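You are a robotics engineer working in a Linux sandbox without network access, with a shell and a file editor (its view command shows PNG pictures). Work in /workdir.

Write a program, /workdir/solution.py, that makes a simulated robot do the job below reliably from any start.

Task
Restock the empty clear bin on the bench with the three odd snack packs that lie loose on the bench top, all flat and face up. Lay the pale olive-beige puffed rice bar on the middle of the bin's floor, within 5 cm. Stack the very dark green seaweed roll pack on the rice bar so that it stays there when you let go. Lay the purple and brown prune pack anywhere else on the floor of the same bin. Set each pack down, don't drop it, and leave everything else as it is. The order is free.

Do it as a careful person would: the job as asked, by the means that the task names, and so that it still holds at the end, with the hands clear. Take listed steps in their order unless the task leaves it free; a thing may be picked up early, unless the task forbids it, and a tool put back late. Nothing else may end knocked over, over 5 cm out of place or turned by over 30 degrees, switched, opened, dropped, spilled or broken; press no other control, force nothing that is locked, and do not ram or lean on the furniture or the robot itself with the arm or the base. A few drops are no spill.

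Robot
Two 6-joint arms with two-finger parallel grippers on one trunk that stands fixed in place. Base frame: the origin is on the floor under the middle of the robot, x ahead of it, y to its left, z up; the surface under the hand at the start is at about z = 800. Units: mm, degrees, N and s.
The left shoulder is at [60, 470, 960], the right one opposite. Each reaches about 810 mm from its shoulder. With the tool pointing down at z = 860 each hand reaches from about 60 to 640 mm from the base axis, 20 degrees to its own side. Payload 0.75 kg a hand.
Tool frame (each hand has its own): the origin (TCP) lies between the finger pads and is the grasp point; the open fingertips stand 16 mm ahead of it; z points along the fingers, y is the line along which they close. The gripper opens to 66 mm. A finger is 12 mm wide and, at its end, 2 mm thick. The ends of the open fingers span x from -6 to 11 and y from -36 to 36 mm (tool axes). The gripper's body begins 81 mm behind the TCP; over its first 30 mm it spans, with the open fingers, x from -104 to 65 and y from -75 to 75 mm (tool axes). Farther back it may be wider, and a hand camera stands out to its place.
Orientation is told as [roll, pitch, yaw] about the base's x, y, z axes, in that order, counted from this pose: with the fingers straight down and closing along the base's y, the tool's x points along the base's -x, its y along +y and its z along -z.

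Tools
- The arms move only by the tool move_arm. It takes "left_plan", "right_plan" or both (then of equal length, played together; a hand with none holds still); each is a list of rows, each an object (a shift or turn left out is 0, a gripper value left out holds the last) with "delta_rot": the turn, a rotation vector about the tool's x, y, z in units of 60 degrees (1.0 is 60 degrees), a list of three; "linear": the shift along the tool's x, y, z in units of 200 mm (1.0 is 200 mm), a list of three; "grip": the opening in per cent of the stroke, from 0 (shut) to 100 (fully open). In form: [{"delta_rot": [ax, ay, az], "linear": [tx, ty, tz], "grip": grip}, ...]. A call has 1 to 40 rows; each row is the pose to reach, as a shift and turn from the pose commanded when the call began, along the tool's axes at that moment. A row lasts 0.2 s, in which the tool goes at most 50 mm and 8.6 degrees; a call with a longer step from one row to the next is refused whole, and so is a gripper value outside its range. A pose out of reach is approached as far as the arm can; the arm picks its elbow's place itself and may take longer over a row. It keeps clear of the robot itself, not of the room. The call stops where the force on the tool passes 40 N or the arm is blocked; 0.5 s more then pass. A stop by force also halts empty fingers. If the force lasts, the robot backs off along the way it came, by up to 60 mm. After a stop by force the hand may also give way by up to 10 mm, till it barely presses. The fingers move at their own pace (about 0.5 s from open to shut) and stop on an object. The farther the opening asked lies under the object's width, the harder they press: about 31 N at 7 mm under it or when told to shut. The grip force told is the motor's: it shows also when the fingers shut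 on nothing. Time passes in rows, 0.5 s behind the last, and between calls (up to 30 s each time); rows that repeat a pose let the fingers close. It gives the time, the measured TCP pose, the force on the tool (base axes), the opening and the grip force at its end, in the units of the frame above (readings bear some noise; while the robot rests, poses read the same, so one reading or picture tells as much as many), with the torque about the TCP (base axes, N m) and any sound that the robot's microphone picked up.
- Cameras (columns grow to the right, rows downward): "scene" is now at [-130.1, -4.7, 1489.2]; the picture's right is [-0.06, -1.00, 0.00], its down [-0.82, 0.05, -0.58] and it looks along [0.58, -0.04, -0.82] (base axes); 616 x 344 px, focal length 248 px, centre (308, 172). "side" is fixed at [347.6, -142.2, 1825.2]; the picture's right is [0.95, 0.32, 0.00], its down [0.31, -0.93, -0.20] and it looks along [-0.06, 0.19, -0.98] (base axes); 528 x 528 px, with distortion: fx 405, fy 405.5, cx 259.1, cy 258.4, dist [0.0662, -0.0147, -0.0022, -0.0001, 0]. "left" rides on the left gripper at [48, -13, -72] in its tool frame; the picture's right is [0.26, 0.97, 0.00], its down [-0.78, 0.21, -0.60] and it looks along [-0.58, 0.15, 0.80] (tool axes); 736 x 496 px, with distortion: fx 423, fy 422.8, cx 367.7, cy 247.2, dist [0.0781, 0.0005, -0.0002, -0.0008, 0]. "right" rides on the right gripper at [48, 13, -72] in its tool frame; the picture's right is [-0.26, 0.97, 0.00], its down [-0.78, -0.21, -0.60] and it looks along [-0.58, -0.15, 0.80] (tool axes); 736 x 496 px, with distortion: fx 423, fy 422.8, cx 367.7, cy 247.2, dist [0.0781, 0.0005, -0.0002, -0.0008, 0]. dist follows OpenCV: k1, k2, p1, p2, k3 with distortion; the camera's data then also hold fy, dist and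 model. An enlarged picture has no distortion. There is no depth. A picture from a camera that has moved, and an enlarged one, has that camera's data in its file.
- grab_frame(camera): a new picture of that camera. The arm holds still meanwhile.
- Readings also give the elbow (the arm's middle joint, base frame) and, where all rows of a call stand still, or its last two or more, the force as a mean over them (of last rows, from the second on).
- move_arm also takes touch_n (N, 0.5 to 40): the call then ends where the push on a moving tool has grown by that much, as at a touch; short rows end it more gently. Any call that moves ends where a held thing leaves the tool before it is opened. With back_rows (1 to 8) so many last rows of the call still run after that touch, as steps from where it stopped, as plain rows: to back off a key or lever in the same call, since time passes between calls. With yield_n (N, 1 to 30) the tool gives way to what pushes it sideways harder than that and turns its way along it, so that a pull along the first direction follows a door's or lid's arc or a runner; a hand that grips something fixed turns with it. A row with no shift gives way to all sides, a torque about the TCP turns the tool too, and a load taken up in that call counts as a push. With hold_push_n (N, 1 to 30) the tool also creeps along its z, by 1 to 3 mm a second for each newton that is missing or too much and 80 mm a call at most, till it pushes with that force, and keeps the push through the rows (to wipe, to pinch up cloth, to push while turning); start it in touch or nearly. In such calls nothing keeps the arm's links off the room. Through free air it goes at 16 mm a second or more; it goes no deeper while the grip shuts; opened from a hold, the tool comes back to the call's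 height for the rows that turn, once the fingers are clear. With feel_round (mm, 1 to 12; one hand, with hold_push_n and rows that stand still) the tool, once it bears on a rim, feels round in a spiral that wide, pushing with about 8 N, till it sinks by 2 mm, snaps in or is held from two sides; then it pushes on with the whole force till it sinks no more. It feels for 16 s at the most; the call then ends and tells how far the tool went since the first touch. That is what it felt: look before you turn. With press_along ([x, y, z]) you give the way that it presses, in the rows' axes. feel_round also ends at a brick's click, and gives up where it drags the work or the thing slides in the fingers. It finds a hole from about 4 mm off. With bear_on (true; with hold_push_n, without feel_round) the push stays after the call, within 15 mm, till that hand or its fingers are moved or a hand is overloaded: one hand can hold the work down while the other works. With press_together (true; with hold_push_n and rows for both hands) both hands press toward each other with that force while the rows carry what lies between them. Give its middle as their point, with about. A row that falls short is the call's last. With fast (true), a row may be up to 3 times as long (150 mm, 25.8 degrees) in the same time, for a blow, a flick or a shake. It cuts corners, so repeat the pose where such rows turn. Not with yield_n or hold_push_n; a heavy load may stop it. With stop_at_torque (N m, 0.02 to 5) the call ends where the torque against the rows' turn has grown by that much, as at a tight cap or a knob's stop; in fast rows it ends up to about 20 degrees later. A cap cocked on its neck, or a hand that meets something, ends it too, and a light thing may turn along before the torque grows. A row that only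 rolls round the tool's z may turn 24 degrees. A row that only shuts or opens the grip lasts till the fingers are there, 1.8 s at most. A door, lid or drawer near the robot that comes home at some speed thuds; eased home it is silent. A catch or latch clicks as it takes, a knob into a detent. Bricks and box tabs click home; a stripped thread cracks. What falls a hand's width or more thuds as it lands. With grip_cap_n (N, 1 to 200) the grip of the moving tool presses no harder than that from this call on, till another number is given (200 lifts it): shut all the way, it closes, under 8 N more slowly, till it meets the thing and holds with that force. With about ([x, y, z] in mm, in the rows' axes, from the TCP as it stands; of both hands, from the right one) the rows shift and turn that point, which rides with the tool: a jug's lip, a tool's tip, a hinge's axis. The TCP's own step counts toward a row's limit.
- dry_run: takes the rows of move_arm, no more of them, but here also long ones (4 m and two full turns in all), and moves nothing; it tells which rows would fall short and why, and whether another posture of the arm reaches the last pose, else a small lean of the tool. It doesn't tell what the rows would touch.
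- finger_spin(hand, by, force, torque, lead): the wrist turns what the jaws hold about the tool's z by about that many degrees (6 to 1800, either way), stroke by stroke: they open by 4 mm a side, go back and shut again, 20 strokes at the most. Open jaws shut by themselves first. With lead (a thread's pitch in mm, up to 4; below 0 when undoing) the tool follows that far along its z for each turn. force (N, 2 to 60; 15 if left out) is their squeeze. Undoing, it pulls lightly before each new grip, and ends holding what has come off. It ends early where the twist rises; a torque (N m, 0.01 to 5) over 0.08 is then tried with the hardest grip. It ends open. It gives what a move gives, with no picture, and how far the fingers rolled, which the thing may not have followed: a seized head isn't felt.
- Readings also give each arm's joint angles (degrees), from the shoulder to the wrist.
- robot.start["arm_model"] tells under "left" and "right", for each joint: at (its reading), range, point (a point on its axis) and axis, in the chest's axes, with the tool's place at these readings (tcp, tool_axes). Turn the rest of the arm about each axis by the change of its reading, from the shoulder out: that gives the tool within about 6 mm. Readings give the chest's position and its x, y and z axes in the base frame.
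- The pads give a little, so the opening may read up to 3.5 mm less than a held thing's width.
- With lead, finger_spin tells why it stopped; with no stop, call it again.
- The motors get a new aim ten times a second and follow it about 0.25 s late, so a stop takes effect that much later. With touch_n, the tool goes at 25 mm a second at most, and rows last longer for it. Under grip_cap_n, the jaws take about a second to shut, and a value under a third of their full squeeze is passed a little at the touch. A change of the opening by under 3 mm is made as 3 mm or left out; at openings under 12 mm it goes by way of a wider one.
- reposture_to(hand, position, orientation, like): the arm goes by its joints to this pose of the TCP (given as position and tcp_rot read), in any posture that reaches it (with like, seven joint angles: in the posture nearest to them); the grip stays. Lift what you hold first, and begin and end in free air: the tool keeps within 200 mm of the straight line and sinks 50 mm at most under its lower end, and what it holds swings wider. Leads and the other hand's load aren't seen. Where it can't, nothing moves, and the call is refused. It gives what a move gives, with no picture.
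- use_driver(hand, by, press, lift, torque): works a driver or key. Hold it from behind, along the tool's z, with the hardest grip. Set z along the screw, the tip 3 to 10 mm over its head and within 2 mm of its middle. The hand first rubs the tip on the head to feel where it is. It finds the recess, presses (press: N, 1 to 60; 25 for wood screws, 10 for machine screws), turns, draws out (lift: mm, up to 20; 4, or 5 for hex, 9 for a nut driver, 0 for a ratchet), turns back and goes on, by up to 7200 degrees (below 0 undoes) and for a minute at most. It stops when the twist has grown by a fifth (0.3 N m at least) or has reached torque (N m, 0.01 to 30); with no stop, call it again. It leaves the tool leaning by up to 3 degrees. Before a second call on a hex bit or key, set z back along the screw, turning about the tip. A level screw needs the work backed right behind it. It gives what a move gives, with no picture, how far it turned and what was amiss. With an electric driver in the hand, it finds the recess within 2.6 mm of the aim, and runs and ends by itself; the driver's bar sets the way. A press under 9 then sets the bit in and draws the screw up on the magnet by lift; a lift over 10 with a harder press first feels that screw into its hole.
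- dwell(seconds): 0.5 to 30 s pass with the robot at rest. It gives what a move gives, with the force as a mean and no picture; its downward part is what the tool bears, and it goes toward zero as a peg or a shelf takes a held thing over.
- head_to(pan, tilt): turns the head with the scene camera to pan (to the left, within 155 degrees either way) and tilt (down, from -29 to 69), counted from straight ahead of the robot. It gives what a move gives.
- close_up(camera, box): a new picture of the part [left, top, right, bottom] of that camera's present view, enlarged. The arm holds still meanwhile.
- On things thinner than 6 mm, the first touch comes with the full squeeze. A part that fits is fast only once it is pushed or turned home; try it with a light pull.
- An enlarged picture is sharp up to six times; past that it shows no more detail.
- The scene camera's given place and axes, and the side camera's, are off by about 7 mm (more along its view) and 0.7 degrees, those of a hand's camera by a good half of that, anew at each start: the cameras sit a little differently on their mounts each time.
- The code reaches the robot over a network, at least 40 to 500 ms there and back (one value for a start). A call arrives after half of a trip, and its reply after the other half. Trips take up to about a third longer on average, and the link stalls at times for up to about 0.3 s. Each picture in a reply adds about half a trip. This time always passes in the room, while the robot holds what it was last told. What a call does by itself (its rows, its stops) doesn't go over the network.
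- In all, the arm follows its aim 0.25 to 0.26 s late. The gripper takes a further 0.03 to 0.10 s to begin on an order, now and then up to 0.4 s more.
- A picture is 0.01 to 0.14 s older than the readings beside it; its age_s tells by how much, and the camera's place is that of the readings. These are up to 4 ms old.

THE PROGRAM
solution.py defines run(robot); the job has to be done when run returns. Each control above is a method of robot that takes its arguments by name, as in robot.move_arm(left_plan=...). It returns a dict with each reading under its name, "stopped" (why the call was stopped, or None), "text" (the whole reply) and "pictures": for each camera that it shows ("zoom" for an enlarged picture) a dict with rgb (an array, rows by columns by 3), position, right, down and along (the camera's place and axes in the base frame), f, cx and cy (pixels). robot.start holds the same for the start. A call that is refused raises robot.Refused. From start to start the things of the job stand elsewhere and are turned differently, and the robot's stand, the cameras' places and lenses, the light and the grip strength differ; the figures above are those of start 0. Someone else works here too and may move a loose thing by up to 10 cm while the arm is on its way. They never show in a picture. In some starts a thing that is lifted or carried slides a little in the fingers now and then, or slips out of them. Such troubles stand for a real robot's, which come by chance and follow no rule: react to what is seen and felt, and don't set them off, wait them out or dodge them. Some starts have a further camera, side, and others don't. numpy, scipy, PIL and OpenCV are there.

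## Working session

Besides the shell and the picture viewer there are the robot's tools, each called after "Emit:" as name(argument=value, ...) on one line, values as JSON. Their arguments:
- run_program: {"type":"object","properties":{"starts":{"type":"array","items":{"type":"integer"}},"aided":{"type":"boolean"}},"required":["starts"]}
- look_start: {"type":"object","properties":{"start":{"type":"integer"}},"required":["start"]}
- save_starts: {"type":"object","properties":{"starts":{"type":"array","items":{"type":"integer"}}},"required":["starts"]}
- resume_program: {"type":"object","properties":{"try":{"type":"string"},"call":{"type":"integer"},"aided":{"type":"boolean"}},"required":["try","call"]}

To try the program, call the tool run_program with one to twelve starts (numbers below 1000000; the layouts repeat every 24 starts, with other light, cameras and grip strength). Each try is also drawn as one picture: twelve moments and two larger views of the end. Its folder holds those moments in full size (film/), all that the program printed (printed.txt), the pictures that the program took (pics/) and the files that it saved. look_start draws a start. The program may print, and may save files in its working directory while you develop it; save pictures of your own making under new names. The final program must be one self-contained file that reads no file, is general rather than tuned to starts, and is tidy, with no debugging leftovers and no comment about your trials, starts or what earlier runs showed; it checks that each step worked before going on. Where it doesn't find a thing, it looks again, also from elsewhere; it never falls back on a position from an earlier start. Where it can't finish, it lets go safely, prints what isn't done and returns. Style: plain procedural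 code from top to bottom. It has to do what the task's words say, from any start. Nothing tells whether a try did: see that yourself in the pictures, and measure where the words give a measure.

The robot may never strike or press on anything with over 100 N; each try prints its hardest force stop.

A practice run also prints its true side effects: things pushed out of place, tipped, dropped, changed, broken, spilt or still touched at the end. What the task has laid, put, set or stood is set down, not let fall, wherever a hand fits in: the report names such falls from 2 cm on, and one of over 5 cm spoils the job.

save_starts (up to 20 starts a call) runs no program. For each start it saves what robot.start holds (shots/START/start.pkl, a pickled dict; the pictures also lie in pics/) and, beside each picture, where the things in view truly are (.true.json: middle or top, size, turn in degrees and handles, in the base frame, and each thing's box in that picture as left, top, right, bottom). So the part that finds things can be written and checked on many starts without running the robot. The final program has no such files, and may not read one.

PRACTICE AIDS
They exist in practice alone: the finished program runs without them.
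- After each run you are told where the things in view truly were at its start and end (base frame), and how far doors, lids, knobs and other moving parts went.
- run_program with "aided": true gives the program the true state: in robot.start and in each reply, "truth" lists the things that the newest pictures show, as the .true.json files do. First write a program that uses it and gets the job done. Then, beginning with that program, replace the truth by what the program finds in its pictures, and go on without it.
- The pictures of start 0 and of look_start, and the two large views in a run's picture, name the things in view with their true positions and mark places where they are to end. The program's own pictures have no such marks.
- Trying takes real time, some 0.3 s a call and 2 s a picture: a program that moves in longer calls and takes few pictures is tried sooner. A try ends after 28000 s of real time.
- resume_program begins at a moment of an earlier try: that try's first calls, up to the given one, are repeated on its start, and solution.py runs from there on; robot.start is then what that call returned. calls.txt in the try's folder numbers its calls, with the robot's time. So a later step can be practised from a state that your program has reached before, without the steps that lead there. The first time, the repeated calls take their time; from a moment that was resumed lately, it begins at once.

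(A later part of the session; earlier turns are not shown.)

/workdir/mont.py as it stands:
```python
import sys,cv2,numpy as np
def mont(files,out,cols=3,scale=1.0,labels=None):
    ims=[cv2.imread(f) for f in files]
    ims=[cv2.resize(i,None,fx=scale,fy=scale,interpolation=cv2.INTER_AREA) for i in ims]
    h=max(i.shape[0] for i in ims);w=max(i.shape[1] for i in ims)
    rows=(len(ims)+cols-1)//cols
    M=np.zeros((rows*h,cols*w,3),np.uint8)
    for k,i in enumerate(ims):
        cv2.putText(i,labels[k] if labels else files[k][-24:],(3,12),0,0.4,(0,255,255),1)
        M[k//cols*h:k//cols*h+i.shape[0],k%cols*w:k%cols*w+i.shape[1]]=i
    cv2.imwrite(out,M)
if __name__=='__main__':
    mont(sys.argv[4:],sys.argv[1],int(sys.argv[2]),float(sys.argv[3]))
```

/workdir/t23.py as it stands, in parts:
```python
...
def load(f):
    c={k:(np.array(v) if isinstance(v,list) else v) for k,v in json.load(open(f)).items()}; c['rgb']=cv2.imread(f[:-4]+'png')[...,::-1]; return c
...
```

```bash
cd /workdir; cut -c1-170 runs/016_start18/notes.txt | grep -v -E " scene | bin " | head -70; ls runs/016_start18 | head -30 | tr '\n' ' '
```

```text
6 packs {'seaweed': ([ 400., -160., 811., 141., 3.]), 'prune': ([ 257., -150., 811., -95., 3.]), 'rice': ([340., 262., 814., 51., 4.])} #5
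6 TODO [('rice', 'middle'), ('prune', 'aside'), ('seaweed', 'stack')]
6 plan rice middle risk 0.05 0.42 0.01 ('left', 20, 180) [-24. 12.] 20 60
23 close rice 0.57 0.91 0.65 eye 0.99 [-3.8 1.6 1.6 -0.2 -3.4] #6
27 close rice 0.53 0.90 0.71 eye 0.99 [-2.1 0.7 -0.7 0.2 0.4] #7
30 close rice 0.44 0.96 0.74 eye 0.99 [-0.5 0.8 -1.2 0.5 2. ] #8
30 drift left [-6.4 3.1 -0.2 0.5 0. ]
33 at grasp [ 0.3 0.3 1.2 -0.1 -0.3 -0.1] [3.8, 0.0, 7.8]
35 shut 41.0 0.8 [-0.8 -0.6 -0.9 0.2 0.3 -0. ]
40 held rice 0.78 [-1. 0. 4.] 0.1 T(329, 268, 961) inhand [ 4. -1. 5.] est [1. 0. 9.] #9
48 held rice 0.70 [ 1. -1. 4.] 0.4 T(382, 58, 971) inhand [-1. 0. 9.] est [ 3. -1. 9.] #10
54 held rice 0.68 [ 1. -1. 4.] 0.6 T(384, 56, 864) inhand [-1. -1. 9.] est [ 3. -1. 9.] #12
58 down [-1.4 2.5 -3.3 0.4 0.3 0.5] [-11.1, 19.4, 4.3] T(381, 62, 817)
67 packs {'seaweed': ([ 400., -160., 811., 141., 3.]), 'prune': ([ 257., -150., 811., -95., 3.]), 'rice': ([390., 53., 818., 65., 6.])} #17
67 TODO [('prune', 'aside'), ('seaweed', 'stack')]
67 plan prune aside risk 0.71 0.71 0.48 ('right', 10, 180) [84. -0.] 30 15
67 push ((0.5074506265999458), 'right', 20, 90, -45, 5)
76 close prune 0.55 1.00 0.56 eye 1.00 [-6.1 20.1 0.6 -0.8 -0.6] #18
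80 close prune 0.60 1.00 0.85 eye 1.00 [-2.5 -1.4 -1.7 0.3 1.1] #19
80 drift right [-8.6 18.7 -1.1 -0.5 0. ]
87 STOP right t: 86.7 left_position: [302.6, 468.0, 1068.3] left_tcp_rot: [-0.8, 0.5, 0.0] left_ft_force: [3.9, -0.3, 0.0] left_ft_torque: [0.03, -0.15, 0.02] left_grip_w
95 packs {'seaweed': ([ 401., -160., 811., 141., 3.]), 'prune': ([ 257., -150., 811., -95., 3.]), 'rice': ([390., 53., 818., 65., 6.])} #24
95 TODO [('prune', 'aside'), ('seaweed', 'stack')]
95 plan prune aside risk 0.71 0.71 0.48 ('right', 10, 180) [84. -0.] 30 15
95 push ((0.5063565824001016), 'right', 20, 90, -45, 5)
105 close prune 0.62 0.98 0.85 eye 1.00 [ 1.5 0.8 0.7 -0.1 0.6] #25
108 close prune 0.61 1.00 0.87 eye 1.00 [-1.4 -0.9 -0.5 0. -0.4] #26
108 drift right [-8.5 18.6 -0.9 -0.6 0. ]
114 STOP right t: 114.3 left_position: [301.8, 468.0, 1069.4] left_tcp_rot: [-0.9, 0.3, 0.0] left_ft_force: [1.7, -0.8, 0.2] left_ft_torque: [0.04, -0.04, -0.01] left_gri
123 packs {'seaweed': ([ 401., -160., 811., 141., 3.]), 'prune': ([ 257., -150., 811., -95., 3.]), 'rice': ([390., 53., 818., 65., 6.])} #31
123 TODO [('prune', 'aside'), ('seaweed', 'stack')]
123 plan prune aside risk 0.71 0.71 0.48 ('right', 10, 180) [84. -0.] 30 15
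123 push ((0.508209942491903), 'right', 20, 90, -45, 5)
132 close prune 0.62 0.98 0.84 eye 1.00 [ 1.2 1.2 0.4 -0.2 0.5] #32
135 close prune 0.61 1.00 0.88 eye 1.00 [-1.1 -1.3 -0.6 0. -0.2] #33
135 drift right [-8.5 18.4 -1.1 -0.8 0. ]
142 STOP right t: 141.9 left_position: [301.5, 467.9, 1070.0] left_tcp_rot: [-0.9, 0.2, 0.0] left_ft_force: [1.3, 0.1, 0.4] left_ft_torque: [0.04, 0.0, 0.02] left_grip_wi
151 packs {'seaweed': ([ 400., -160., 811., 141., 3.]), 'prune': ([ 257., -150., 811., -95., 3.]), 'rice': ([390., 53., 818., 65., 6.])} #38
151 TODO [('prune', 'aside'), ('seaweed', 'stack')]
151 plan prune aside risk 0.71 0.71 0.48 ('right', 10, 180) [84. -0.] 30 15
151 push ((0.5081805567615595), 'right', 20, 90, -45, 5)
160 close prune 0.62 0.98 0.85 eye 1.00 [1.4 0.9 0.6 0.2 0.7] #39
163 close prune 0.61 1.00 0.87 eye 1.00 [-1.6 -0.6 -0.7 -0.1 -0.5] #40
163 drift right [-8.7 18.8 -1.2 -0.7 0. ]
170 STOP right t: 170.0 left_position: [301.3, 467.9, 1070.2] left_tcp_rot: [-0.9, 0.1, 0.0] left_ft_force: [0.3, -0.4, -0.9] left_ft_torque: [0.04, 0.01, 0.01] left_grip
178 packs {'seaweed': ([ 401., -160., 811., 141., 2.]), 'prune': ([ 257., -150., 811., -95., 3.]), 'rice': ([390., 53., 818., 65., 6.])} #45
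178 TODO [('prune', 'aside'), ('seaweed', 'stack')]
178 plan prune aside risk 0.71 0.71 0.48 ('right', 10, 180) [84. -0.] 30 15
178 push ((0.507597903621956), 'right', 20, 90, -45, 5)
187 close prune 0.62 0.98 0.81 eye 1.00 [ 1.5 0.9 0.8 -0.2 0.4] #46
190 close prune 0.61 1.00 0.87 eye 1.00 [-1.2 -1.3 -0.5 0.1 -0.2] #47
190 drift right [-8.5 18.4 -0.9 -0.9 0. ]
196 STOP right t: 196.2 left_position: [301.4, 467.8, 1070.3] left_tcp_rot: [-0.9, 0.1, 0.0] left_ft_force: [-0.2, 0.1, -0.2] left_ft_torque: [0.01, -0.03, -0.01] left_gr
205 packs {'seaweed': ([ 401., -160., 811., 141., 3.]), 'prune': ([ 257., -150., 811., -95., 3.]), 'rice': ([390., 53., 818., 65., 6.])} #52
205 TODO [('prune', 'aside'), ('seaweed', 'stack')]
205 plan prune aside risk 0.71 0.71 0.48 ('right', 10, 180) [84. -0.] 30 15
205 push ((0.5076875499712232), 'right', 20, 90, -45, 5)
214 close prune 0.61 0.98 0.81 eye 1.00 [1.2 1.6 0.6 0.1 0.6] #53
216 close prune 0.61 1.00 0.87 eye 1.00 [-1.1 -1.4 -0.8 0.1 -0.2] #54
216 drift right [-8.3 18.5 -1.1 -0.7 0. ]
223 STOP right t: 223.1 left_position: [301.3, 467.8, 1070.4] left_tcp_rot: [-0.9, 0.1, 0.0] left_ft_force: [0.2, -0.2, 0.0] left_ft_torque: [-0.02, 0.03, -0.02] left_gri
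232 packs {'seaweed': ([ 401., -160., 811., 141., 3.]), 'prune': ([ 257., -150., 811., -95., 3.]), 'rice': ([390., 53., 818., 65., 6.])} #59
232 TODO [('prune', 'aside'), ('seaweed', 'stack')]
232 plan prune aside risk 0.71 0.71 0.48 ('right', 10, 180) [84. -0.] 30 15
232 push ((0.5100221627869448), 'right', 20, 90, -45, 5)
240 close prune 0.61 0.98 0.79 eye 1.00 [1.4 0.9 0.7 0. 0.7] #60
244 close prune 0.61 1.00 0.87 eye 1.00 [-1.6 -1. -0.5 0. -0.4] #61
244 drift right [-8.5 18.5 -0.9 -0.7 0. ]
250 STOP right t: 250.1 left_position: [301.3, 467.8, 1070.4] left_tcp_rot: [-0.9, 0.1, 0.0] left_ft_force: [-0.3, 0.0, 0.2] left_ft_torque: [-0.03, 0.03, -0.01] left_gri
259 packs {'seaweed': ([ 401., -160., 811., 141., 2.]), 'prune': ([ 257., -150., 811., -95., 3.]), 'rice': ([390., 53., 818., 65., 6.])} #66
calls.txt film film.png n001.jpg n002.jpg n003.jpg n004.jpg n005.jpg n006.jpg n007.jpg n008.jpg n009.jpg n010.jpg n011.jpg n012.jpg n013.jpg n014.jpg n015.jpg n016.jpg n017.jpg n018.jpg n019.jpg n020.jpg n021.jpg n022.jpg n023.jpg n024.jpg n025.jpg n026.jpg n027.jpg 
```

```bash
cd /workdir; grep "STOP" runs/016_start18/notes.txt | head -1 | cut -c1-600; grep -n "out of reach" -r runs/016_start18/calls.txt | head -3 | cut -c1-600; sed -n 1,12p runs/016_start18/calls.txt | cut -c1-200; python mont.py my/a.png 4 0.5 runs/016_start13/n006.jpg runs/016_start13/n007.jpg runs/016_start13/n013.jpg runs/016_start13/n038.jpg runs/016_start13/n046.jpg runs/016_start13/n054.jpg runs/016_start13/n058.jpg runs/016_start13/n070.jpg  runs/016_start13/n071.jpg runs/016_start13/n083.jpg runs/016_start13/n094.jpg runs/016_start13/n113.jpg
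```

```text
87 STOP right t: 86.7 left_position: [302.6, 468.0, 1068.3] left_tcp_rot: [-0.8, 0.5, 0.0] left_ft_force: [3.9, -0.3, 0.0] left_ft_torque: [0.03, -0.15, 0.02] left_grip_width: 66.0 left_finger_force: 0.1 left_joint angles: [-0.2, -21.7, 0.0, 110.3, 0.8, 91.9, -0.2] left_elbow: [4.1, 469.8, 1260.8] right_position: [ 199. -126. 826. -0. 20. -5.] [-1.1, 3.8, 6.5]
1 2.8 s move_arm
2 5.3 s move_arm
3 6.5 s head_to
4 6.5 s grab_frame
5 6.7 s close_up
6 12.1 s close_up
7 12.4 s close_up
8 13.1 s close_up
9 13.7 s close_up
10 20.7 s move_arm
11 21.9 s move_arm
12 23.0 s dwell
```

View /workdir/runs/016_start13/film.png

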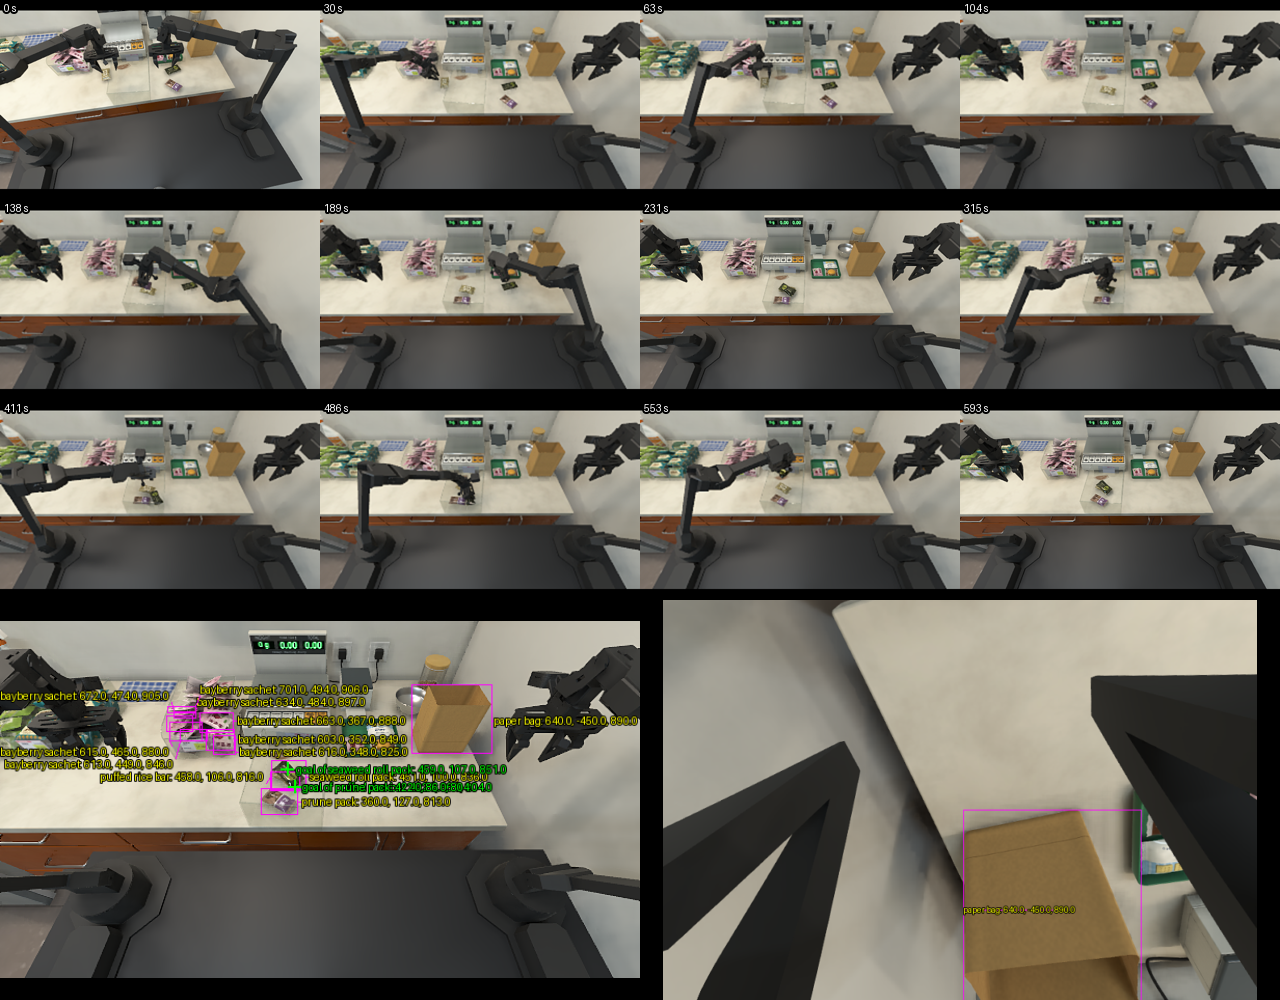

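View /workdir/my/a.png

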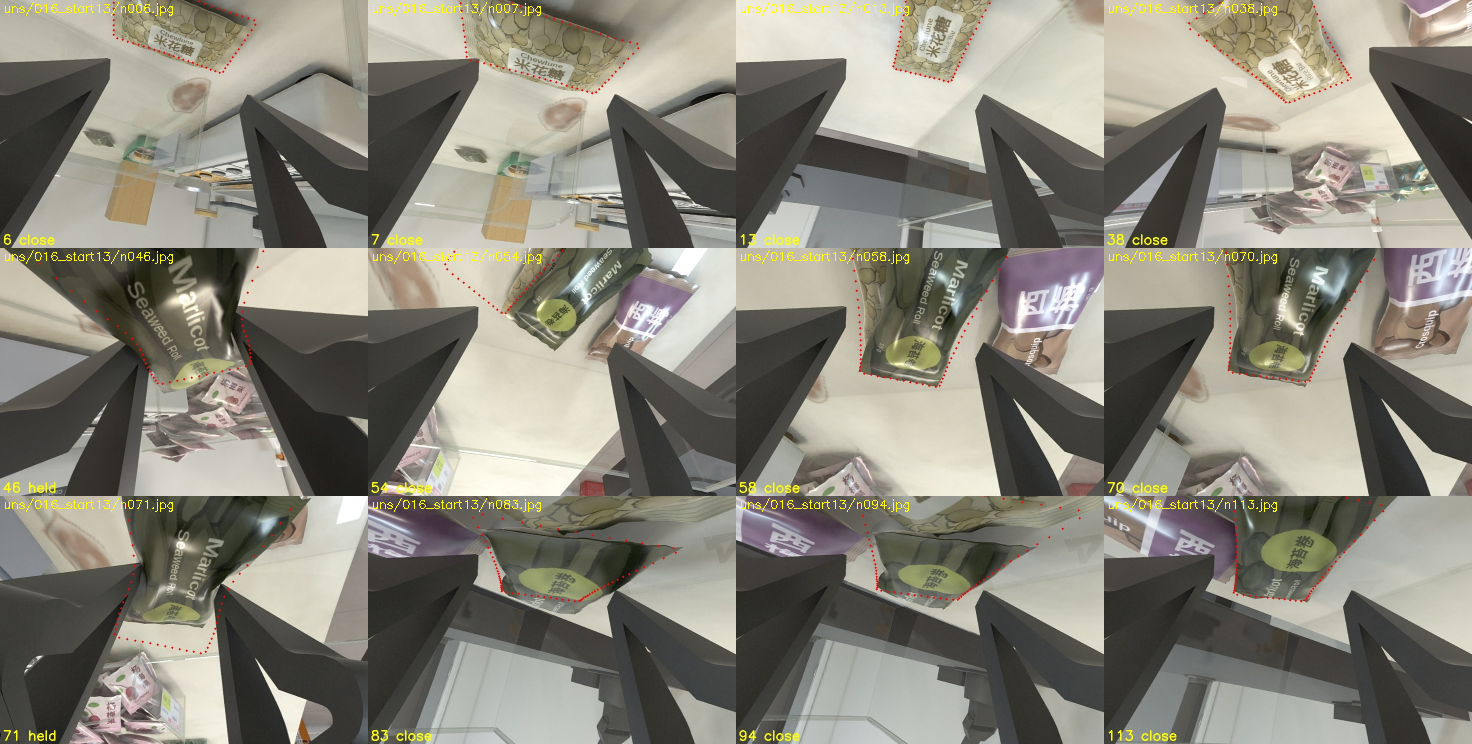

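```bash
cd /workdir; for s in 19 20; do echo "== $s"; cut -c1-150 runs/016_start$s/notes.txt | grep -v -E " scene | bin | packs |TODO| close "; done
```

```text
== 19
6 plan rice middle risk 0.05 0.23 0.01 ('left', 10, 0) [24. 12.] 10 300
28 drift left [-5.4 1.1 0.9 2.5 0. ]
32 at grasp [ 0.3 -0.4 1.3 0. -0.1 0. ] [-4.4, 2.8, 5.3]
39 shut 41.2 0.2 [ 0. -0.4 -0.9 -0.1 0.1 -0. ]
44 held rice 0.84 [-2. 1. 4.] 0.2 T(398, 271, 958) inhand [13. 4. 6.] est [1. 1. 9.] #9
48 held rice 0.79 [0. 0. 2.] 0.1 T(408, 49, 974) inhand [16. 4. 6.] est [3. 0. 7.] #10
53 held rice 0.81 [0. 0. 2.] 0.5 T(411, 44, 864) inhand [16. 4. 6.] est [3. 0. 7.] #12
56 down [-0.8 -0.5 -1.6 0. 0.2 -0.1] [3.5, -5.2, 5.3] T(409, 44, 817)
66 plan prune aside risk 0.05 0.05 0.0 ('right', 10, 180) [-72. 0.] 10 135
81 drift right [-4.2 2.9 -2.4 3.1 0. ]
88 at grasp [ 2.2 1.1 1.4 -0.6 0.5 -0. ] [5.4, -0.6, 10.9]
91 shut 34.7 0.1 [-0.4 -0.1 -0.3 -0. -0.1 -0.3]
96 held prune 0.60 [ 2. -0. 2.] 0.3 T(248, -380, 964) inhand [0. 4. 6.] est [ 6. 2. 10.] #21
101 held prune 0.14 [-6. -5. 3.] 0.0 T(303, 85, 814) inhand [ -6. -8. 166.] est [-2. -3. 11.] #22
104 along -0.04
112 plan prune aside risk 0.11 0.11 0.03 ('right', 20, 180) [-72. 0.] 10 135
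134 drift right [-11.5 13. -9.8 1.8 0. ]
141 at grasp [-0.1 1.2 6.4 -0.7 0.1 0. ] [-15.6, -30.9, 0.1]
144 shut 35.3 0.1 [-0.5 0.2 -0.4 0. 0. -0. ]
149 held prune 0.15 [-16. 5. 10.] 0.0 T(302, 83, 814) inhand [ 50. -15. 127.] est [-11. 6. 22.] #31
153 along 0.11
161 plan prune aside risk 0.11 0.11 0.06 ('right', 10, 180) [-72. 0.] 10 135
178 drift right [-11.4 14.4 -8.1 1.8 0. ]
183 at grasp [ 1.2 1.6 3.5 -0.7 0.3 -0.3] [10.7, 20.0, 11.4]
185 shut 34.2 1.8 [ 1.1 0.2 -0.3 -0.2 -0.1 0.2]
190 held prune 0.84 [ 1. -0. -0.] 0.2 T(286, 51, 950) inhand [11. 2. 2.] est [ 4. 2. 10.] #40
193 held prune 0.74 [ 1. -0. -0.] 0.9 T(305, 49, 954) inhand [12. 1. 3.] est [ 4. 2. 10.] #41
198 held prune 0.73 [ 1. -0. -0.] 0.6 T(315, 65, 857) inhand [11. -0. 3.] est [ 4. 2. 10.] #43
203 down [ 0.7 -0. 2.4 -0.2 0.1 0.4] [-8.8, -19.9, 5.0] T(313, 63, 813)
213 plan seaweed stack risk 0.04 0.06 0.01 ('right', 20, 0) [24. 17.] 20 75
230 drift right [-4.5 13.6 -6.1 1.3 0. ]
245 drift right [ 0.8 12.7 2.5 3.2 0. ]
249 at grasp [-0. -0.2 -0.7 0.2 0.1 0. ] [-4.0, -1.5, 6.2]
256 shut 38.4 0.3 [-0.2 0.2 -0.5 0.1 -0.4 -0.1]
261 held seaweed 0.71 [1. 0. 2.] 0.7 T(331, -262, 954) inhand [ 7. -4. 10.] est [3. 0. 8.] #55
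265 held seaweed 0.68 [-1. -0. 4.] 0.8 T(414, 40, 967) inhand [ 8. -4. 5.] est [ 1. 0. 11.] #56
270 held seaweed 0.68 [-1. -0. 4.] 0.4 T(414, 41, 875) inhand [ 7. -4. 7.] est [ 1. 0. 11.] #59
278 down [0.4 1.6 3.6 0. 0.7 0.2] [4.2, 6.2, 4.6] T(412, 43, 839)
== 20
7 plan rice middle risk 0.02 0.39 0.01 ('left', 20, 180) [-24. -12.] 20 300
33 drift left [ -4.9 -10.6 -1.8 -3. 0. ]
42 at grasp [ 1.4 -0.9 1.2 0.4 0.3 0.1] [-3.4, 3.9, 6.8]
49 shut 41.2 1.4 [ 0.5 0.1 -0.3 0. -0.1 -0. ]
56 held rice 0.72 [-2. 1. 5.] 0.6 T(312, 239, 960) inhand [3. 1. 5.] est [ 1. -1. 9.] #9
61 held rice 0.75 [-1. 1. 4.] 0.0 T(415, -47, 969) inhand [7. 4. 7.] est [ 2. -1. 9.] #10
67 held rice 0.75 [-1. 1. 4.] 0.4 T(428, -64, 863) inhand [6. 5. 6.] est [ 2. -1. 9.] #12
71 down [ 0.2 -0.2 -0.2 0. 0.2 -0.1] [13.4, -18.1, 10.6] T(425, -63, 817)
82 plan prune aside risk 0.41 0.41 0.36 ('right', 40, 180) [72. 24.] 30 45
82 push ((2.6936030717905743), 'right', 10, 450, 45, -30)
108 drift right [ 2.3 -2.3 -6.9 2.3 0. ]
114 at grasp [ 0.5 1.1 4.6 -0.6 -0.6 0.1] [5.6, 2.0, 3.8]
117 shut 35.2 0.3 [-0.3 0.6 -0.2 0. 0.1 -0.1]
124 held prune 0.27 [-2. 3. 2.] 0.1 T(299, -212, 810) inhand [ 83. 0. 134.] est [ 2. 4. 12.] #21
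128 along 0.74
134 held prune 0.22 [-5. 2. 6.] 0.1 T(299, -212, 810) inhand [337. 40. -1.] est [-0. 3. 16.] #22
139 along 0.16
147 plan prune aside risk 0.48 0.48 0.43 ('right', 40, 0) [72. 24.] 30 45
147 push ((1.4621422107106639), 'right', 20, 0, -68, -18)
166 drift right [-8.3 5.3 -6.3 4.5 0. ]
172 at grasp [-0.5 -2.2 2.3 -0.3 0.1 -0.2] [-13.6, -16.4, 17.5]
173 STOP right stopped in row 1 (right hand): the force on the tool passed its limit at 40 N (the readings are from after the stop); the commanded pos
178 shut 35.2 0.4 [ 1. -0.7 0.2 -0.2 0.2 -0.2]
184 held prune 0.71 [-1. 0. 3.] 0.2 T(292, -217, 957) inhand [ -6. -11. 15.] est [ 2. 2. 11.] #31
189 held prune 0.67 [0. 0. 2.] 0.4 T(518, -27, 958) inhand [ 9. -6. 12.] est [ 3. 2. 10.] #32
195 held prune 0.73 [0. 0. 2.] 0.5 T(522, -25, 844) inhand [ 8. -6. 11.] est [ 3. 2. 10.] #34
202 down [ 4.6 2.2 10.1 -0.3 1.4 -0.2] [1.8, 2.2, 13.9] T(528, -25, 814)
213 plan seaweed stack risk 0.05 0.06 0.01 ('right', 20, 0) [-24. -7.] 20 345
233 drift right [ 1.3 6.2 -2.1 5.3 0. ]
251 drift right [7.9 3.7 0.3 5.3 0. ]
260 at grasp [1.8 1.4 1.2 0.6 0.3 0.3] [2.0, 3.3, 7.1]
263 shut 38.0 0.3 [-0.5 -0.8 -0.3 -0.4 -0. 0.2]
269 held seaweed 0.50 [-4. -1. 11.] 1.2 T(459, -307, 947) inhand [ 3. -6. 10.] est [-1. -3. 19.] #46
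273 held seaweed 0.48 [0. 0. 6.] 0.4 T(428, -58, 961) inhand [ 2. -10. 12.] est [ 3. -2. 14.] #47
280 held seaweed 0.48 [-3. -1. 11.] 0.6 T(432, -57, 883) inhand [ 2. -9. 12.] est [-0. -3. 18.] #50
285 down [-0.2 0.2 -0.5 -0.2 0.4 -0.1] [2.9, 3.4, 5.6] T(430, -58, 841)
```

```bash
cd /workdir; cat exp_force.py | head -40; ls runs | grep -v -E "^01[456]" | tr '\n' ' '; awk '$1>=168 && $1<=180' runs/016_start13/trace.txt; echo; awk '$1>=20 && $1<=33' runs/016_start13/trace.txt
```

```text
def run(robot):
    job = {'robot': robot, 'read': robot.start, 'aim': {}}
    rest(job)
    hand = 'left' if job['read']['left_grip_width'] < 50 else 'right'
    job['aim'][hand] = read_pose(job, hand)
    ims = []
    def log(tag):
        f = []
        for _ in range(5):
            rest(job); f.append(job['read'][hand + '_finger_force'])
        print(tag, job['read'][hand + '_grip_width'], f)
    def pic():
        ims.append(cv2.resize(robot.grab_frame(camera=hand)['pictures'][hand]['rgb'][..., ::-1], None, fx=0.5, fy=0.5))
    log('44'); pic()
    for o in (40, 36):
        set_opening(job, hand, o); log(o); pic()
    move(job, hand, [raised(job['aim'][hand], job['aim'][hand][2] - 42)], 10)
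    set_opening(job, hand, OPEN)
    move(job, hand, [raised(job['aim'][hand], job['aim'][hand][2] + 60)], 20); rest(job); pic()
    for o in (44, 36):
        set_opening(job, hand, o); log('empty %d' % o)
    cv2.imwrite('m.png', np.hstack(ims))
003_start0 004_start6 005_start6 006_start6 007_start10 007_start13 007_start14 007_start18 007_start19 007_start2 007_start20 007_start22 007_start23 007_start3 007_start7 007_start8 008_start12 009_start12 010_start12 010_start13 011_start12 012_start12 013_start12 169 settle 3 [ 5.6 5. -38.9 -0.2 -0. 1.2] [1.7, 3.1, 5.2]
171 settle 3 [ 1.3 -3.1 -15. -0.2 -1.3 0.6] [-6.1, -7.1, 14.5]
172 settle 3 [ 1.4 -5.4 -14.8 -0.4 -1.7 -0.1] [-12.9, -14.0, 19.4]
173 settle 3 [ 1.6 -1.6 6.9 0.3 0.4 -0.8] [-9.2, -6.9, 16.8]
174 settle 3 [ 1. -1.2 7.6 0.6 0.5 -1. ] [-10.0, -5.2, 11.1]
176 settle 1.2 [ 9.7 10.7 -12.7 0.6 0.5 -2.8] [8.5, 19.0, 11.8]
177 settle 1.2 [ -3.1 4.1 -14.4 0. -0.6 0.4] [-16.3, -18.2, 16.3]
178 settle 1.2 [ -7.2 1.3 -14.1 0.4 -1.2 0.5] [-16.1, -21.5, 23.4]

21 settle 3 [ 1.8 -20.5 -42.9 -0.5 -0.5 -2.8] [3.5, -0.4, 6.2]
23 settle 3 [-0.6 -0. -5.7 -0.1 -0.3 0.1] [-19.3, 7.3, 11.4]
24 settle 3 [-2.7 1.3 -4.9 -0.9 -0.5 0.1] [-10.8, 4.3, 16.0]
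25 settle 3 [-2.8 1.2 -4.7 -0.9 -0.4 0.2] [-8.4, 4.4, 19.2]
25 settle 3 [-3. 1. -4.4 -1.1 -0.1 0.3] [-7.2, 3.7, 21.5]
30 settle 2 [ 0.8 -58.6 -23. -1. -0. -3.6] [-15.7, 4.1, 22.3]
```

```bash
cd /workdir; for s in 3 13 18 19 20 23; do echo "== $s"; grep -E " bin | down | plan " runs/016_start$s/notes.txt | awk '{if($2=="bin"){t=$(NF-3) $(NF-2) $(NF-1); if(t!=p) print $1,"bin",$4,$5,$6,$7,t; p=t} else if($2=="plan"){if($0~/risk/ && $3 $6 != q) print substr($0,1,110); q=$3 $6} else print substr($0,1,110)}'; done
```

```text
== 3
6 bin [342. 57. 180.5] T(359.0, T(359.0,62.0,181.0)
6 plan rice middle risk 0.02 0.37 0.01 ('left', 20, 180) [24. 12.] 20 120
52 down [-0.8 0.6 -0.8 -0.2 -0.2 0. ] [-2.8, 1.5, 4.5] T(338, 53, 818)
62 plan prune aside risk 0.18 0.18 0.14 ('right', 30, 0) [-72. -24.] 30 210
102 down [ 0.6 0.4 0.7 0.2 0.1 -0. ] [0.3, 2.6, 6.4] T(420, 87, 814)
112 bin [340. 64. 181.5] T(358.0, T(358.0,69.0,182.0)
112 plan seaweed stack risk 0.07 0.09 0.01 ('right', 10, 0) [22. 9.] 10 165
170 down [ 0.6 -1. -1.7 0. -0.1 -0.7] [12.7, 27.8, 0.2] T(348, 52, 833)
== 13
6 bin [419. 72. 175.] T(419.0, T(419.0,68.0,175.0)
6 plan rice middle risk 0.59 0.95 0.54 ('left', 20, 180) [-24. -12.] 20 255
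96 down [ 0.2 -0.1 -0.4 -0.4 0.3 -0.4] [14.1, -18.9, 9.5] T(442, 73, 817)
105 bin [412. 74. 175.] T(413.0, T(413.0,71.0,175.0)
105 plan prune aside risk 0.17 0.17 0.0 ('right', 10, 180) [ 60. -24.] 20 270
151 down [ 0.8 0.8 5.1 -0.4 0.5 -0.3] [-2.8, -4.7, -0.1] T(350, 102, 821)
161 plan seaweed stack risk 0.19 0.2 0.05 ('right', 30, 0) [-24. -6.] 30 240
212 bin [423. 79. 177.] T(423.0, T(423.0,76.0,177.0)
220 down [-0. -0.2 -1. 0.3 -0.3 0.5] [0.1, 1.1, 5.1] T(431, 77, 842)
230 plan seaweed stack risk 0.04 0.04 0.02 ('left', 10, 0) [-24. -6.] 10 270
283 plan seaweed stack risk 0.05 0.06 0.04 ('left', 10, 0) [-24. -6.] 10 270
337 plan seaweed stack risk 0.8 0.83 0.75 ('left', 40, 180) [-20. -6.] 40 180
390 plan seaweed stack risk 0.81 0.84 0.76 ('left', 40, 180) [-20. -6.] 40 180
461 plan seaweed stack risk 3.6 3.6 3.57 ('left', 20, 180) [-23. -9.] 10 270
496 bin [425. 89. 175.5] T(423.0, T(423.0,86.0,176.0)
496 plan seaweed stack risk 0.11 0.12 0.08 ('left', 30, 180) [-30. -24.] 30 225
554 bin [350. 94. 356.5] T(422.0, T(422.0,86.0,176.0)
580 down [-0.4 0.3 -0.5 -0.2 -0.1 -0. ] [-0.1, -1.8, 4.1] T(449, 103, 843)
== 18
6 bin [411.2 41. -1. ] T(400.0,50.0,0.0)
6 plan rice middle risk 0.05 0.42 0.01 ('left', 20, 180) [-24. 12.] 20 60
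58 down [-1.4 2.5 -3.3 0.4 0.3 0.5] [-11.1, 19.4, 4.3] T(381, 62, 817)
67 bin [409.2 39. -0.5] T(405.0, T(405.0,46.0,0.0)
67 plan prune aside risk 0.71 0.71 0.48 ('right', 10, 180) [84. -0.] 30 15
348 bin [412.1 39. 0. ] T(408.0,47.0,1.0)
348 plan prune aside risk 0.28 0.28 0.12 ('right', 40, 180) [84. 0.] 30 15
377 plan prune aside risk 0.31 0.31 0.15 ('right', 20, 180) [84. 0.] 30 15
427 down [ 0.5 1.6 5.4 0.8 0.4 -0.1] [2.6, 3.1, 4.9] T(491, 46, 817)
436 bin [411.8 39. 0. ] T(407.0,47.0,1.0)
436 plan seaweed stack risk 0.04 0.04 0.02 ('right', 20, 0) [-19. 14.] 20 60
503 down [ 2.3 1.2 4.3 0.1 0.8 -0.1] [6.9, 10.8, 3.4] T(392, 69, 841)
== 19
6 bin [387. 27. -20.5] T(377.0, T(377.0,37.0,-19.0)
6 plan rice middle risk 0.05 0.23 0.01 ('left', 10, 0) [24. 12.] 10 300
56 down [-0.8 -0.5 -1.6 0. 0.2 -0.1] [3.5, -5.2, 5.3] T(409, 44, 817)
66 bin [385. 29. -20.5] T(378.0, T(378.0,37.0,-19.0)
66 plan prune aside risk 0.05 0.05 0.0 ('right', 10, 180) [-72. 0.] 10 135
112 plan prune aside risk 0.11 0.11 0.03 ('right', 20, 180) [-72. 0.] 10 135
193 bin [378. 22. -19.] T(371.0, T(371.0,31.0,-18.0)
203 down [ 0.7 -0. 2.4 -0.2 0.1 0.4] [-8.8, -19.9, 5.0] T(313, 63, 813)
213 bin [388. 29. -20.] T(380.0, T(380.0,38.0,-18.0)
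213 plan seaweed stack risk 0.04 0.06 0.01 ('right', 20, 0) [24. 17.] 20 75
278 down [0.4 1.6 3.6 0. 0.7 0.2] [4.2, 6.2, 4.6] T(412, 43, 839)
== 20
7 bin [452. -48. -1.5] T(450.0, T(450.0,-50.0,0.0)
7 plan rice middle risk 0.02 0.39 0.01 ('left', 20, 180) [-24. -12.] 20 300
71 down [ 0.2 -0.2 -0.2 0. 0.2 -0.1] [13.4, -18.1, 10.6] T(425, -63, 817)
82 bin [456.1 -45.9 -1. ] T(453.0,-49.0,0.0)
82 plan prune aside risk 0.41 0.41 0.36 ('right', 40, 180) [72. 24.] 30 45
147 plan prune aside risk 0.48 0.48 0.43 ('right', 40, 0) [72. 24.] 30 45
189 bin [453.1 -38.9 1.5] T(460.0, T(460.0,-46.0,1.0)
202 down [ 4.6 2.2 10.1 -0.3 1.4 -0.2] [1.8, 2.2, 13.9] T(528, -25, 814)
213 bin [459.1 -51.9 -3.5] T(463.0, T(463.0,-49.0,0.0)
213 plan seaweed stack risk 0.05 0.06 0.01 ('right', 20, 0) [-24. -7.] 20 345
285 down [-0.2 0.2 -0.5 -0.2 0.4 -0.1] [2.9, 3.4, 5.6] T(430, -58, 841)
== 23
7 bin [394. 116. -4.] T(394.0, T(394.0,114.0,-3.0)
7 plan rice middle risk 0.03 0.53 0.01 ('left', 20, 180) [12. 24.] 20 90
64 down [-0.5 1.1 -2.9 0.2 0.3 0.1] [-5.7, 7.3, 3.5] T(410, 138, 817)
75 plan prune aside risk 0.34 0.34 0.01 ('right', 20, 0) [-72. 0.] 20 90
126 down [-0.6 0.7 1. 0.1 0.2 0.3] [4.3, 7.3, 9.3] T(319, 115, 814)
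137 plan seaweed stack risk 0.17 0.19 0.02 ('right', 20, 0) [12. 26.] 40 45
195 bin [407. 127. -2.] T(408.0, T(408.0,125.0,-1.0)
202 plan seaweed stack risk 0.31 0.33 0.02 ('right', 20, 0) [ 8. 24.] 40 60
224 down [ 2.2 0.5 2.6 -0.1 0.6 -0. ] [2.1, 1.8, 4.1] T(421, 142, 841)
```

```bash
cd /workdir; python mont.py my/a.png 2 1.2 runs/016_start13/n005.jpg runs/016_start13/n012.jpg runs/016_start13/n001.jpg runs/016_start13/n053.jpg; ls runs/016_start13/film | tr '\n' ' '; python - <<'E'
import json
t=json.load(open('shots/13/pics/000_scene.true.json')) if __import__('os').path.exists('shots/13/pics/000_scene.true.json') else None
import glob; print(glob.glob('shots/13/*'), glob.glob('shots/13/*/*'))
if t:
    for x in (t if isinstance(t,list) else t.get('things',t)):
        if 'sachet' not in str(x): print(x)
E
```

```text
00_0s.png 01_30s.png 02_63s.png 03_104s.png 04_138s.png 05_189s.png 06_231s.png 07_315s.png 08_411s.png 09_486s.png 10_553s.png 11_593s.png ['shots/13/start.pkl', 'shots/13/pics'] ['shots/13/pics/000_scene.png', 'shots/13/pics/000_left.json', 'shots/13/pics/000_left.png', 'shots/13/pics/000_side.true.json', 'shots/13/pics/000_scene.json', 'shots/13/pics/000_scene.true.json', 'shots/13/pics/000_right.true.json', 'shots/13/pics/000_right.png', 'shots/13/pics/000_left.true.json', 'shots/13/pics/000_side.json', 'shots/13/pics/000_right.json', 'shots/13/pics/000_side.png']
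{'name': 'puffed rice bar', 'centre': [512.0, 241.0, 814.0], 'size': [104.0, 58.0, 28.0], 'yaw': 7.0, 'tilt': 0, 'foot_top_z': [800.0, 828.0], 'box': [195, 110, 214, 135]}
{'name': 'egg yolk cake bin', 'top': [419.0, 68.0, 804.0], 'size': [212.0, 312.0], 'yaw': 85.0}
{'name': 'seaweed roll pack', 'centre': [480.0, -207.0, 811.0], 'size': [104.0, 58.0, 22.0], 'yaw': -73.0, 'tilt': 0, 'foot_top_z': [800.0, 822.0], 'box': [316, 104, 349, 124]}
{'name': 'prune pack', 'centre': [348.0, -184.0, 811.0], 'size': [104.0, 56.0, 22.0], 'yaw': -136.0, 'tilt': 0, 'foot_top_z': [800.0, 822.0], 'box': [317, 131, 352, 157]}
{'name': 'egg yolk cake bin', 'centre': [420.0, 68.0, 862.0], 'size': [220.0, 323.0, 125.0], 'yaw': 85.0, 'tilt': 0, 'foot_top_z': [800.0, 925.0], 'box': [205, 80, 291, 183]}
{'name': 'egg cake key', 'centre': [671.0, 157.0, 880.0], 'handles': [[671.0, 157.0, 881.0]], 'moves': 'slides', 'axis': [0.0, 0.0, -1.0], 'now': -0.0, 'shut_open': [0.0, 2.0]}
{'name': 'ginger key', 'centre': [671.0, 199.0, 880.0], 'handles': [[671.0, 199.0, 881.0]], 'moves': 'slides', 'axis': [0.0, 0.0, -1.0], 'now': -0.0, 'shut_open': [0.0, 2.0]}
{'name': 'bayberry key', 'centre': [671.0, 115.0, 880.0], 'handles': [[671.0, 115.0, 881.0]], 'moves': 'slides', 'axis': [0.0, 0.0, -1.0], 'now': -0.0, 'shut_open': [0.0, 2.0]}
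{'name': 'wafer key', 'centre': [671.0, 241.0, 880.0], 'handles': [[671.0, 241.0, 881.0]], 'moves': 'slides', 'axis': [0.0, 0.0, -1.0], 'now': -0.0, 'shut_open': [0.0, 2.0]}
{'name': 'cracker key', 'centre': [671.0, 73.0, 880.0], 'handles': [[671.0, 73.0, 881.0]], 'moves': 'slides', 'axis': [0.0, 0.0, -1.0], 'now': -0.0, 'shut_open': [0.0, 2.0]}
{'name': 'tare key', 'centre': [671.0, 31.0, 880.0], 'handles': [[671.0, 31.0, 881.0]], 'moves': 'slides', 'axis': [0.0, 0.0, -1.0], 'now': -0.0, 'shut_open': [0.0, 2.0]}
{'name': 'print key', 'centre': [671.0, -11.0, 880.0], 'handles': [[671.0, -11.0, 881.0]], 'moves': 'slides', 'axis': [0.0, 0.0, -1.0], 'now': -0.0, 'shut_open': [0.0, 2.0]}
{'name': 'egg cake pack', 'centre': [606.0, -238.0, 819.0], 'size': [96.0, 74.0, 30.0], 'yaw': -93.0, 'tilt': 0, 'foot_top_z': [804.0, 834.0], 'box': [321, 84, 348, 95]}
```

View /workdir/my/a.png

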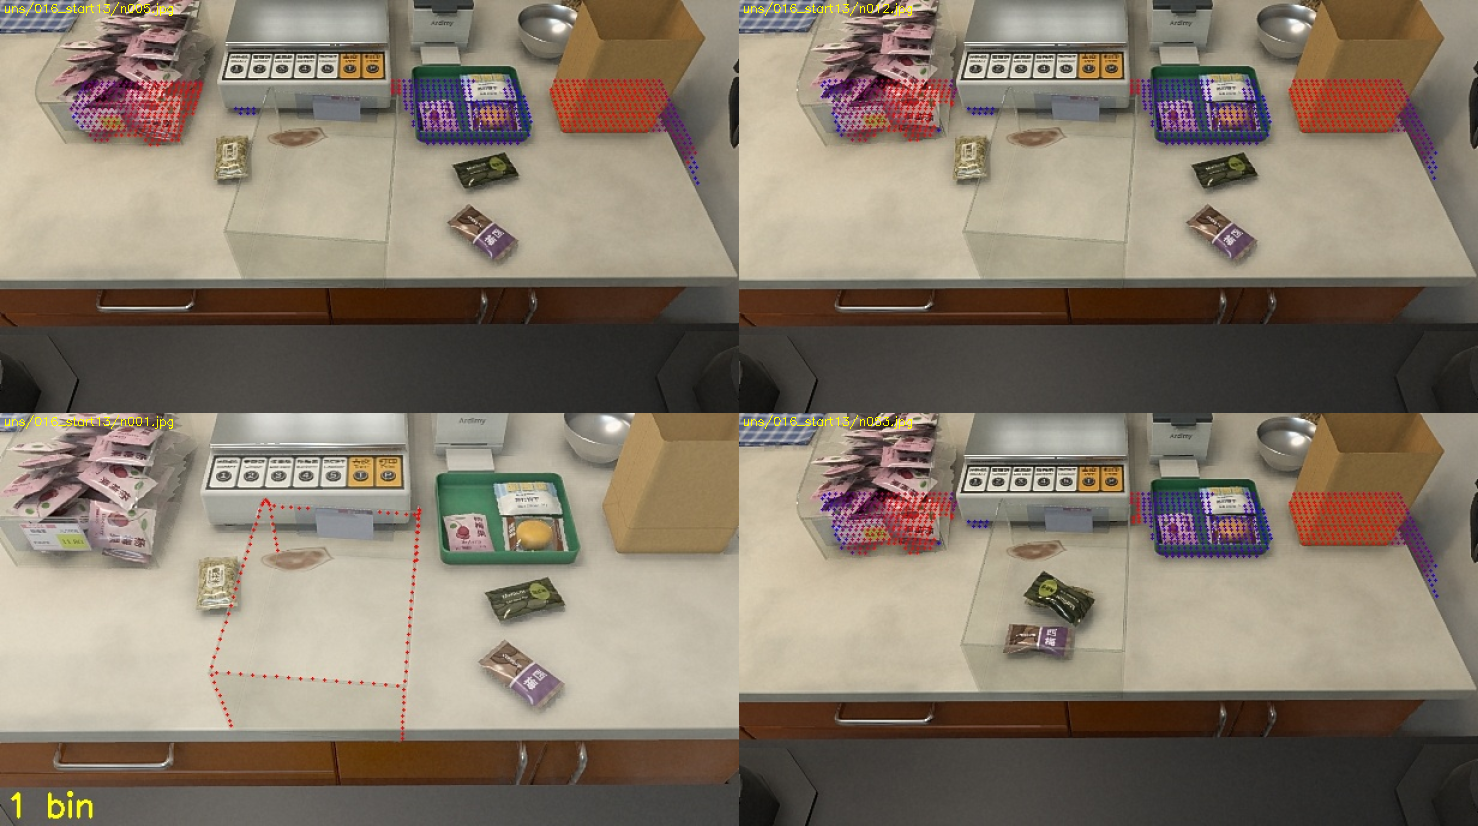

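```bash
cd /workdir; ls runs/016_start3/pics | head -40 | tr '\n' ' '; echo; ls runs/016_start3/pics | wc -l; cat runs/016_start3/pics/$(ls runs/016_start3/pics | grep left.json | sed -n 3p); echo; sed -n 10,30p runs/016_start3/calls.txt | tr '\n' ';'; ls runs/016_start3 | grep -v jpg; python - <<'E'
import pickle
s=pickle.load(open('shots/3/start.pkl','rb'))
print(s.keys()); print(s['arm_model']['left'])
E
```

```text
000_left.json 000_left.png 000_right.json 000_right.png 000_scene.json 000_scene.png 000_side.json 000_side.png 005_scene.json 005_scene.png 006_zoom.json 006_zoom.png 007_zoom.json 007_zoom.png 009_zoom.json 009_zoom.png 010_zoom.json 010_zoom.png 011_zoom.json 011_zoom.png 016_left.json 016_left.png 020_left.json 020_left.png 024_left.json 024_left.png 033_left.json 033_left.png 037_left.json 037_left.png 041_left.json 041_left.png 042_zoom.json 042_zoom.png 047_left.json 047_left.png 058_scene.json 058_scene.png 059_zoom.json 059_zoom.png 
112
{"position": [354.7, 386.8, 922.2], "right": [0.9037, -0.4182, -0.0919], "down": [-0.1654, -0.539, 0.8259], "along": [-0.3949, -0.7312, -0.5562], "f": 423.0, "cx": 367.7, "cy": 247.2, "fy": 422.8, "dist": [0.0781, 0.0005, -0.0002, -0.0008, 0], "model": "radial", "age_s": 0.051}
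10 19.6 s move_arm;11 20.7 s move_arm;12 21.8 s dwell;13 21.8 s grab_frame;14 23.6 s move_arm;15 24.6 s dwell;16 24.7 s grab_frame;17 26.2 s move_arm;18 26.9 s move_arm;19 28.0 s dwell;20 28.1 s grab_frame;21 29.2 s move_arm;22 31.0 s move_arm;23 31.8 s move_arm;24 34.1 s move_arm;25 35.2 s dwell;26 36.2 s dwell;27 36.3 s grab_frame;28 37.5 s move_arm;29 39.1 s move_arm;30 40.2 s dwell;calls.txt
film
film.png
notes.txt
pics
printed.txt
solution.py
trace.txt
dict_keys(['stopped', 'text', 't', 'left_position', 'left_tcp_rot', 'left_ft_force', 'left_ft_torque', 'left_grip_width', 'left_finger_force', 'left_joint angles', 'left_elbow', 'right_position', 'right_tcp_rot', 'right_ft_force', 'right_ft_torque', 'right_grip_width', 'right_finger_force', 'right_joint angles', 'right_elbow', 'chest position', 'chest axes', 'head pan, tilt', 'pictures', 'arm_model'])
{'at': [54.0, 27.35, 0.0, 58.21, 0.04, 95.23, 53.91], 'range': [[-175.0, 175.0], [-104.0, 70.0], [0.0, 0.0], [2.0, 178.0], [-175.0, 175.0], [-105.0, 126.0], [-175.0, 175.0]], 'point': [[60.0, 470.0, -48.1], [60.0, 470.0, 0.0], [60.0, 470.0, 0.0], [172.1, 315.7, 239.1], [289.3, 154.4, 254.6], [347.9, 73.8, 262.3], [347.0, 74.9, 157.6]], 'axis': [[0.0, 0.0, -1.0], [0.809, 0.5878, 0.0], [0.0, 0.0, 0.0], [0.809, 0.5878, 0.0], [-0.5861, 0.8066, -0.0774], [0.809, 0.5878, -0.0007], [0.0087, -0.0107, 0.9999]], 'slides': [False, False, False, False, False, False, False], 'tcp': [346.3, 75.9, 62.6], 'tool_axes': [[-1.0, 0.0007, 0.0079], [0.0008, 0.9999, 0.0107], [-0.0079, 0.0107, -0.9999]]}
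```

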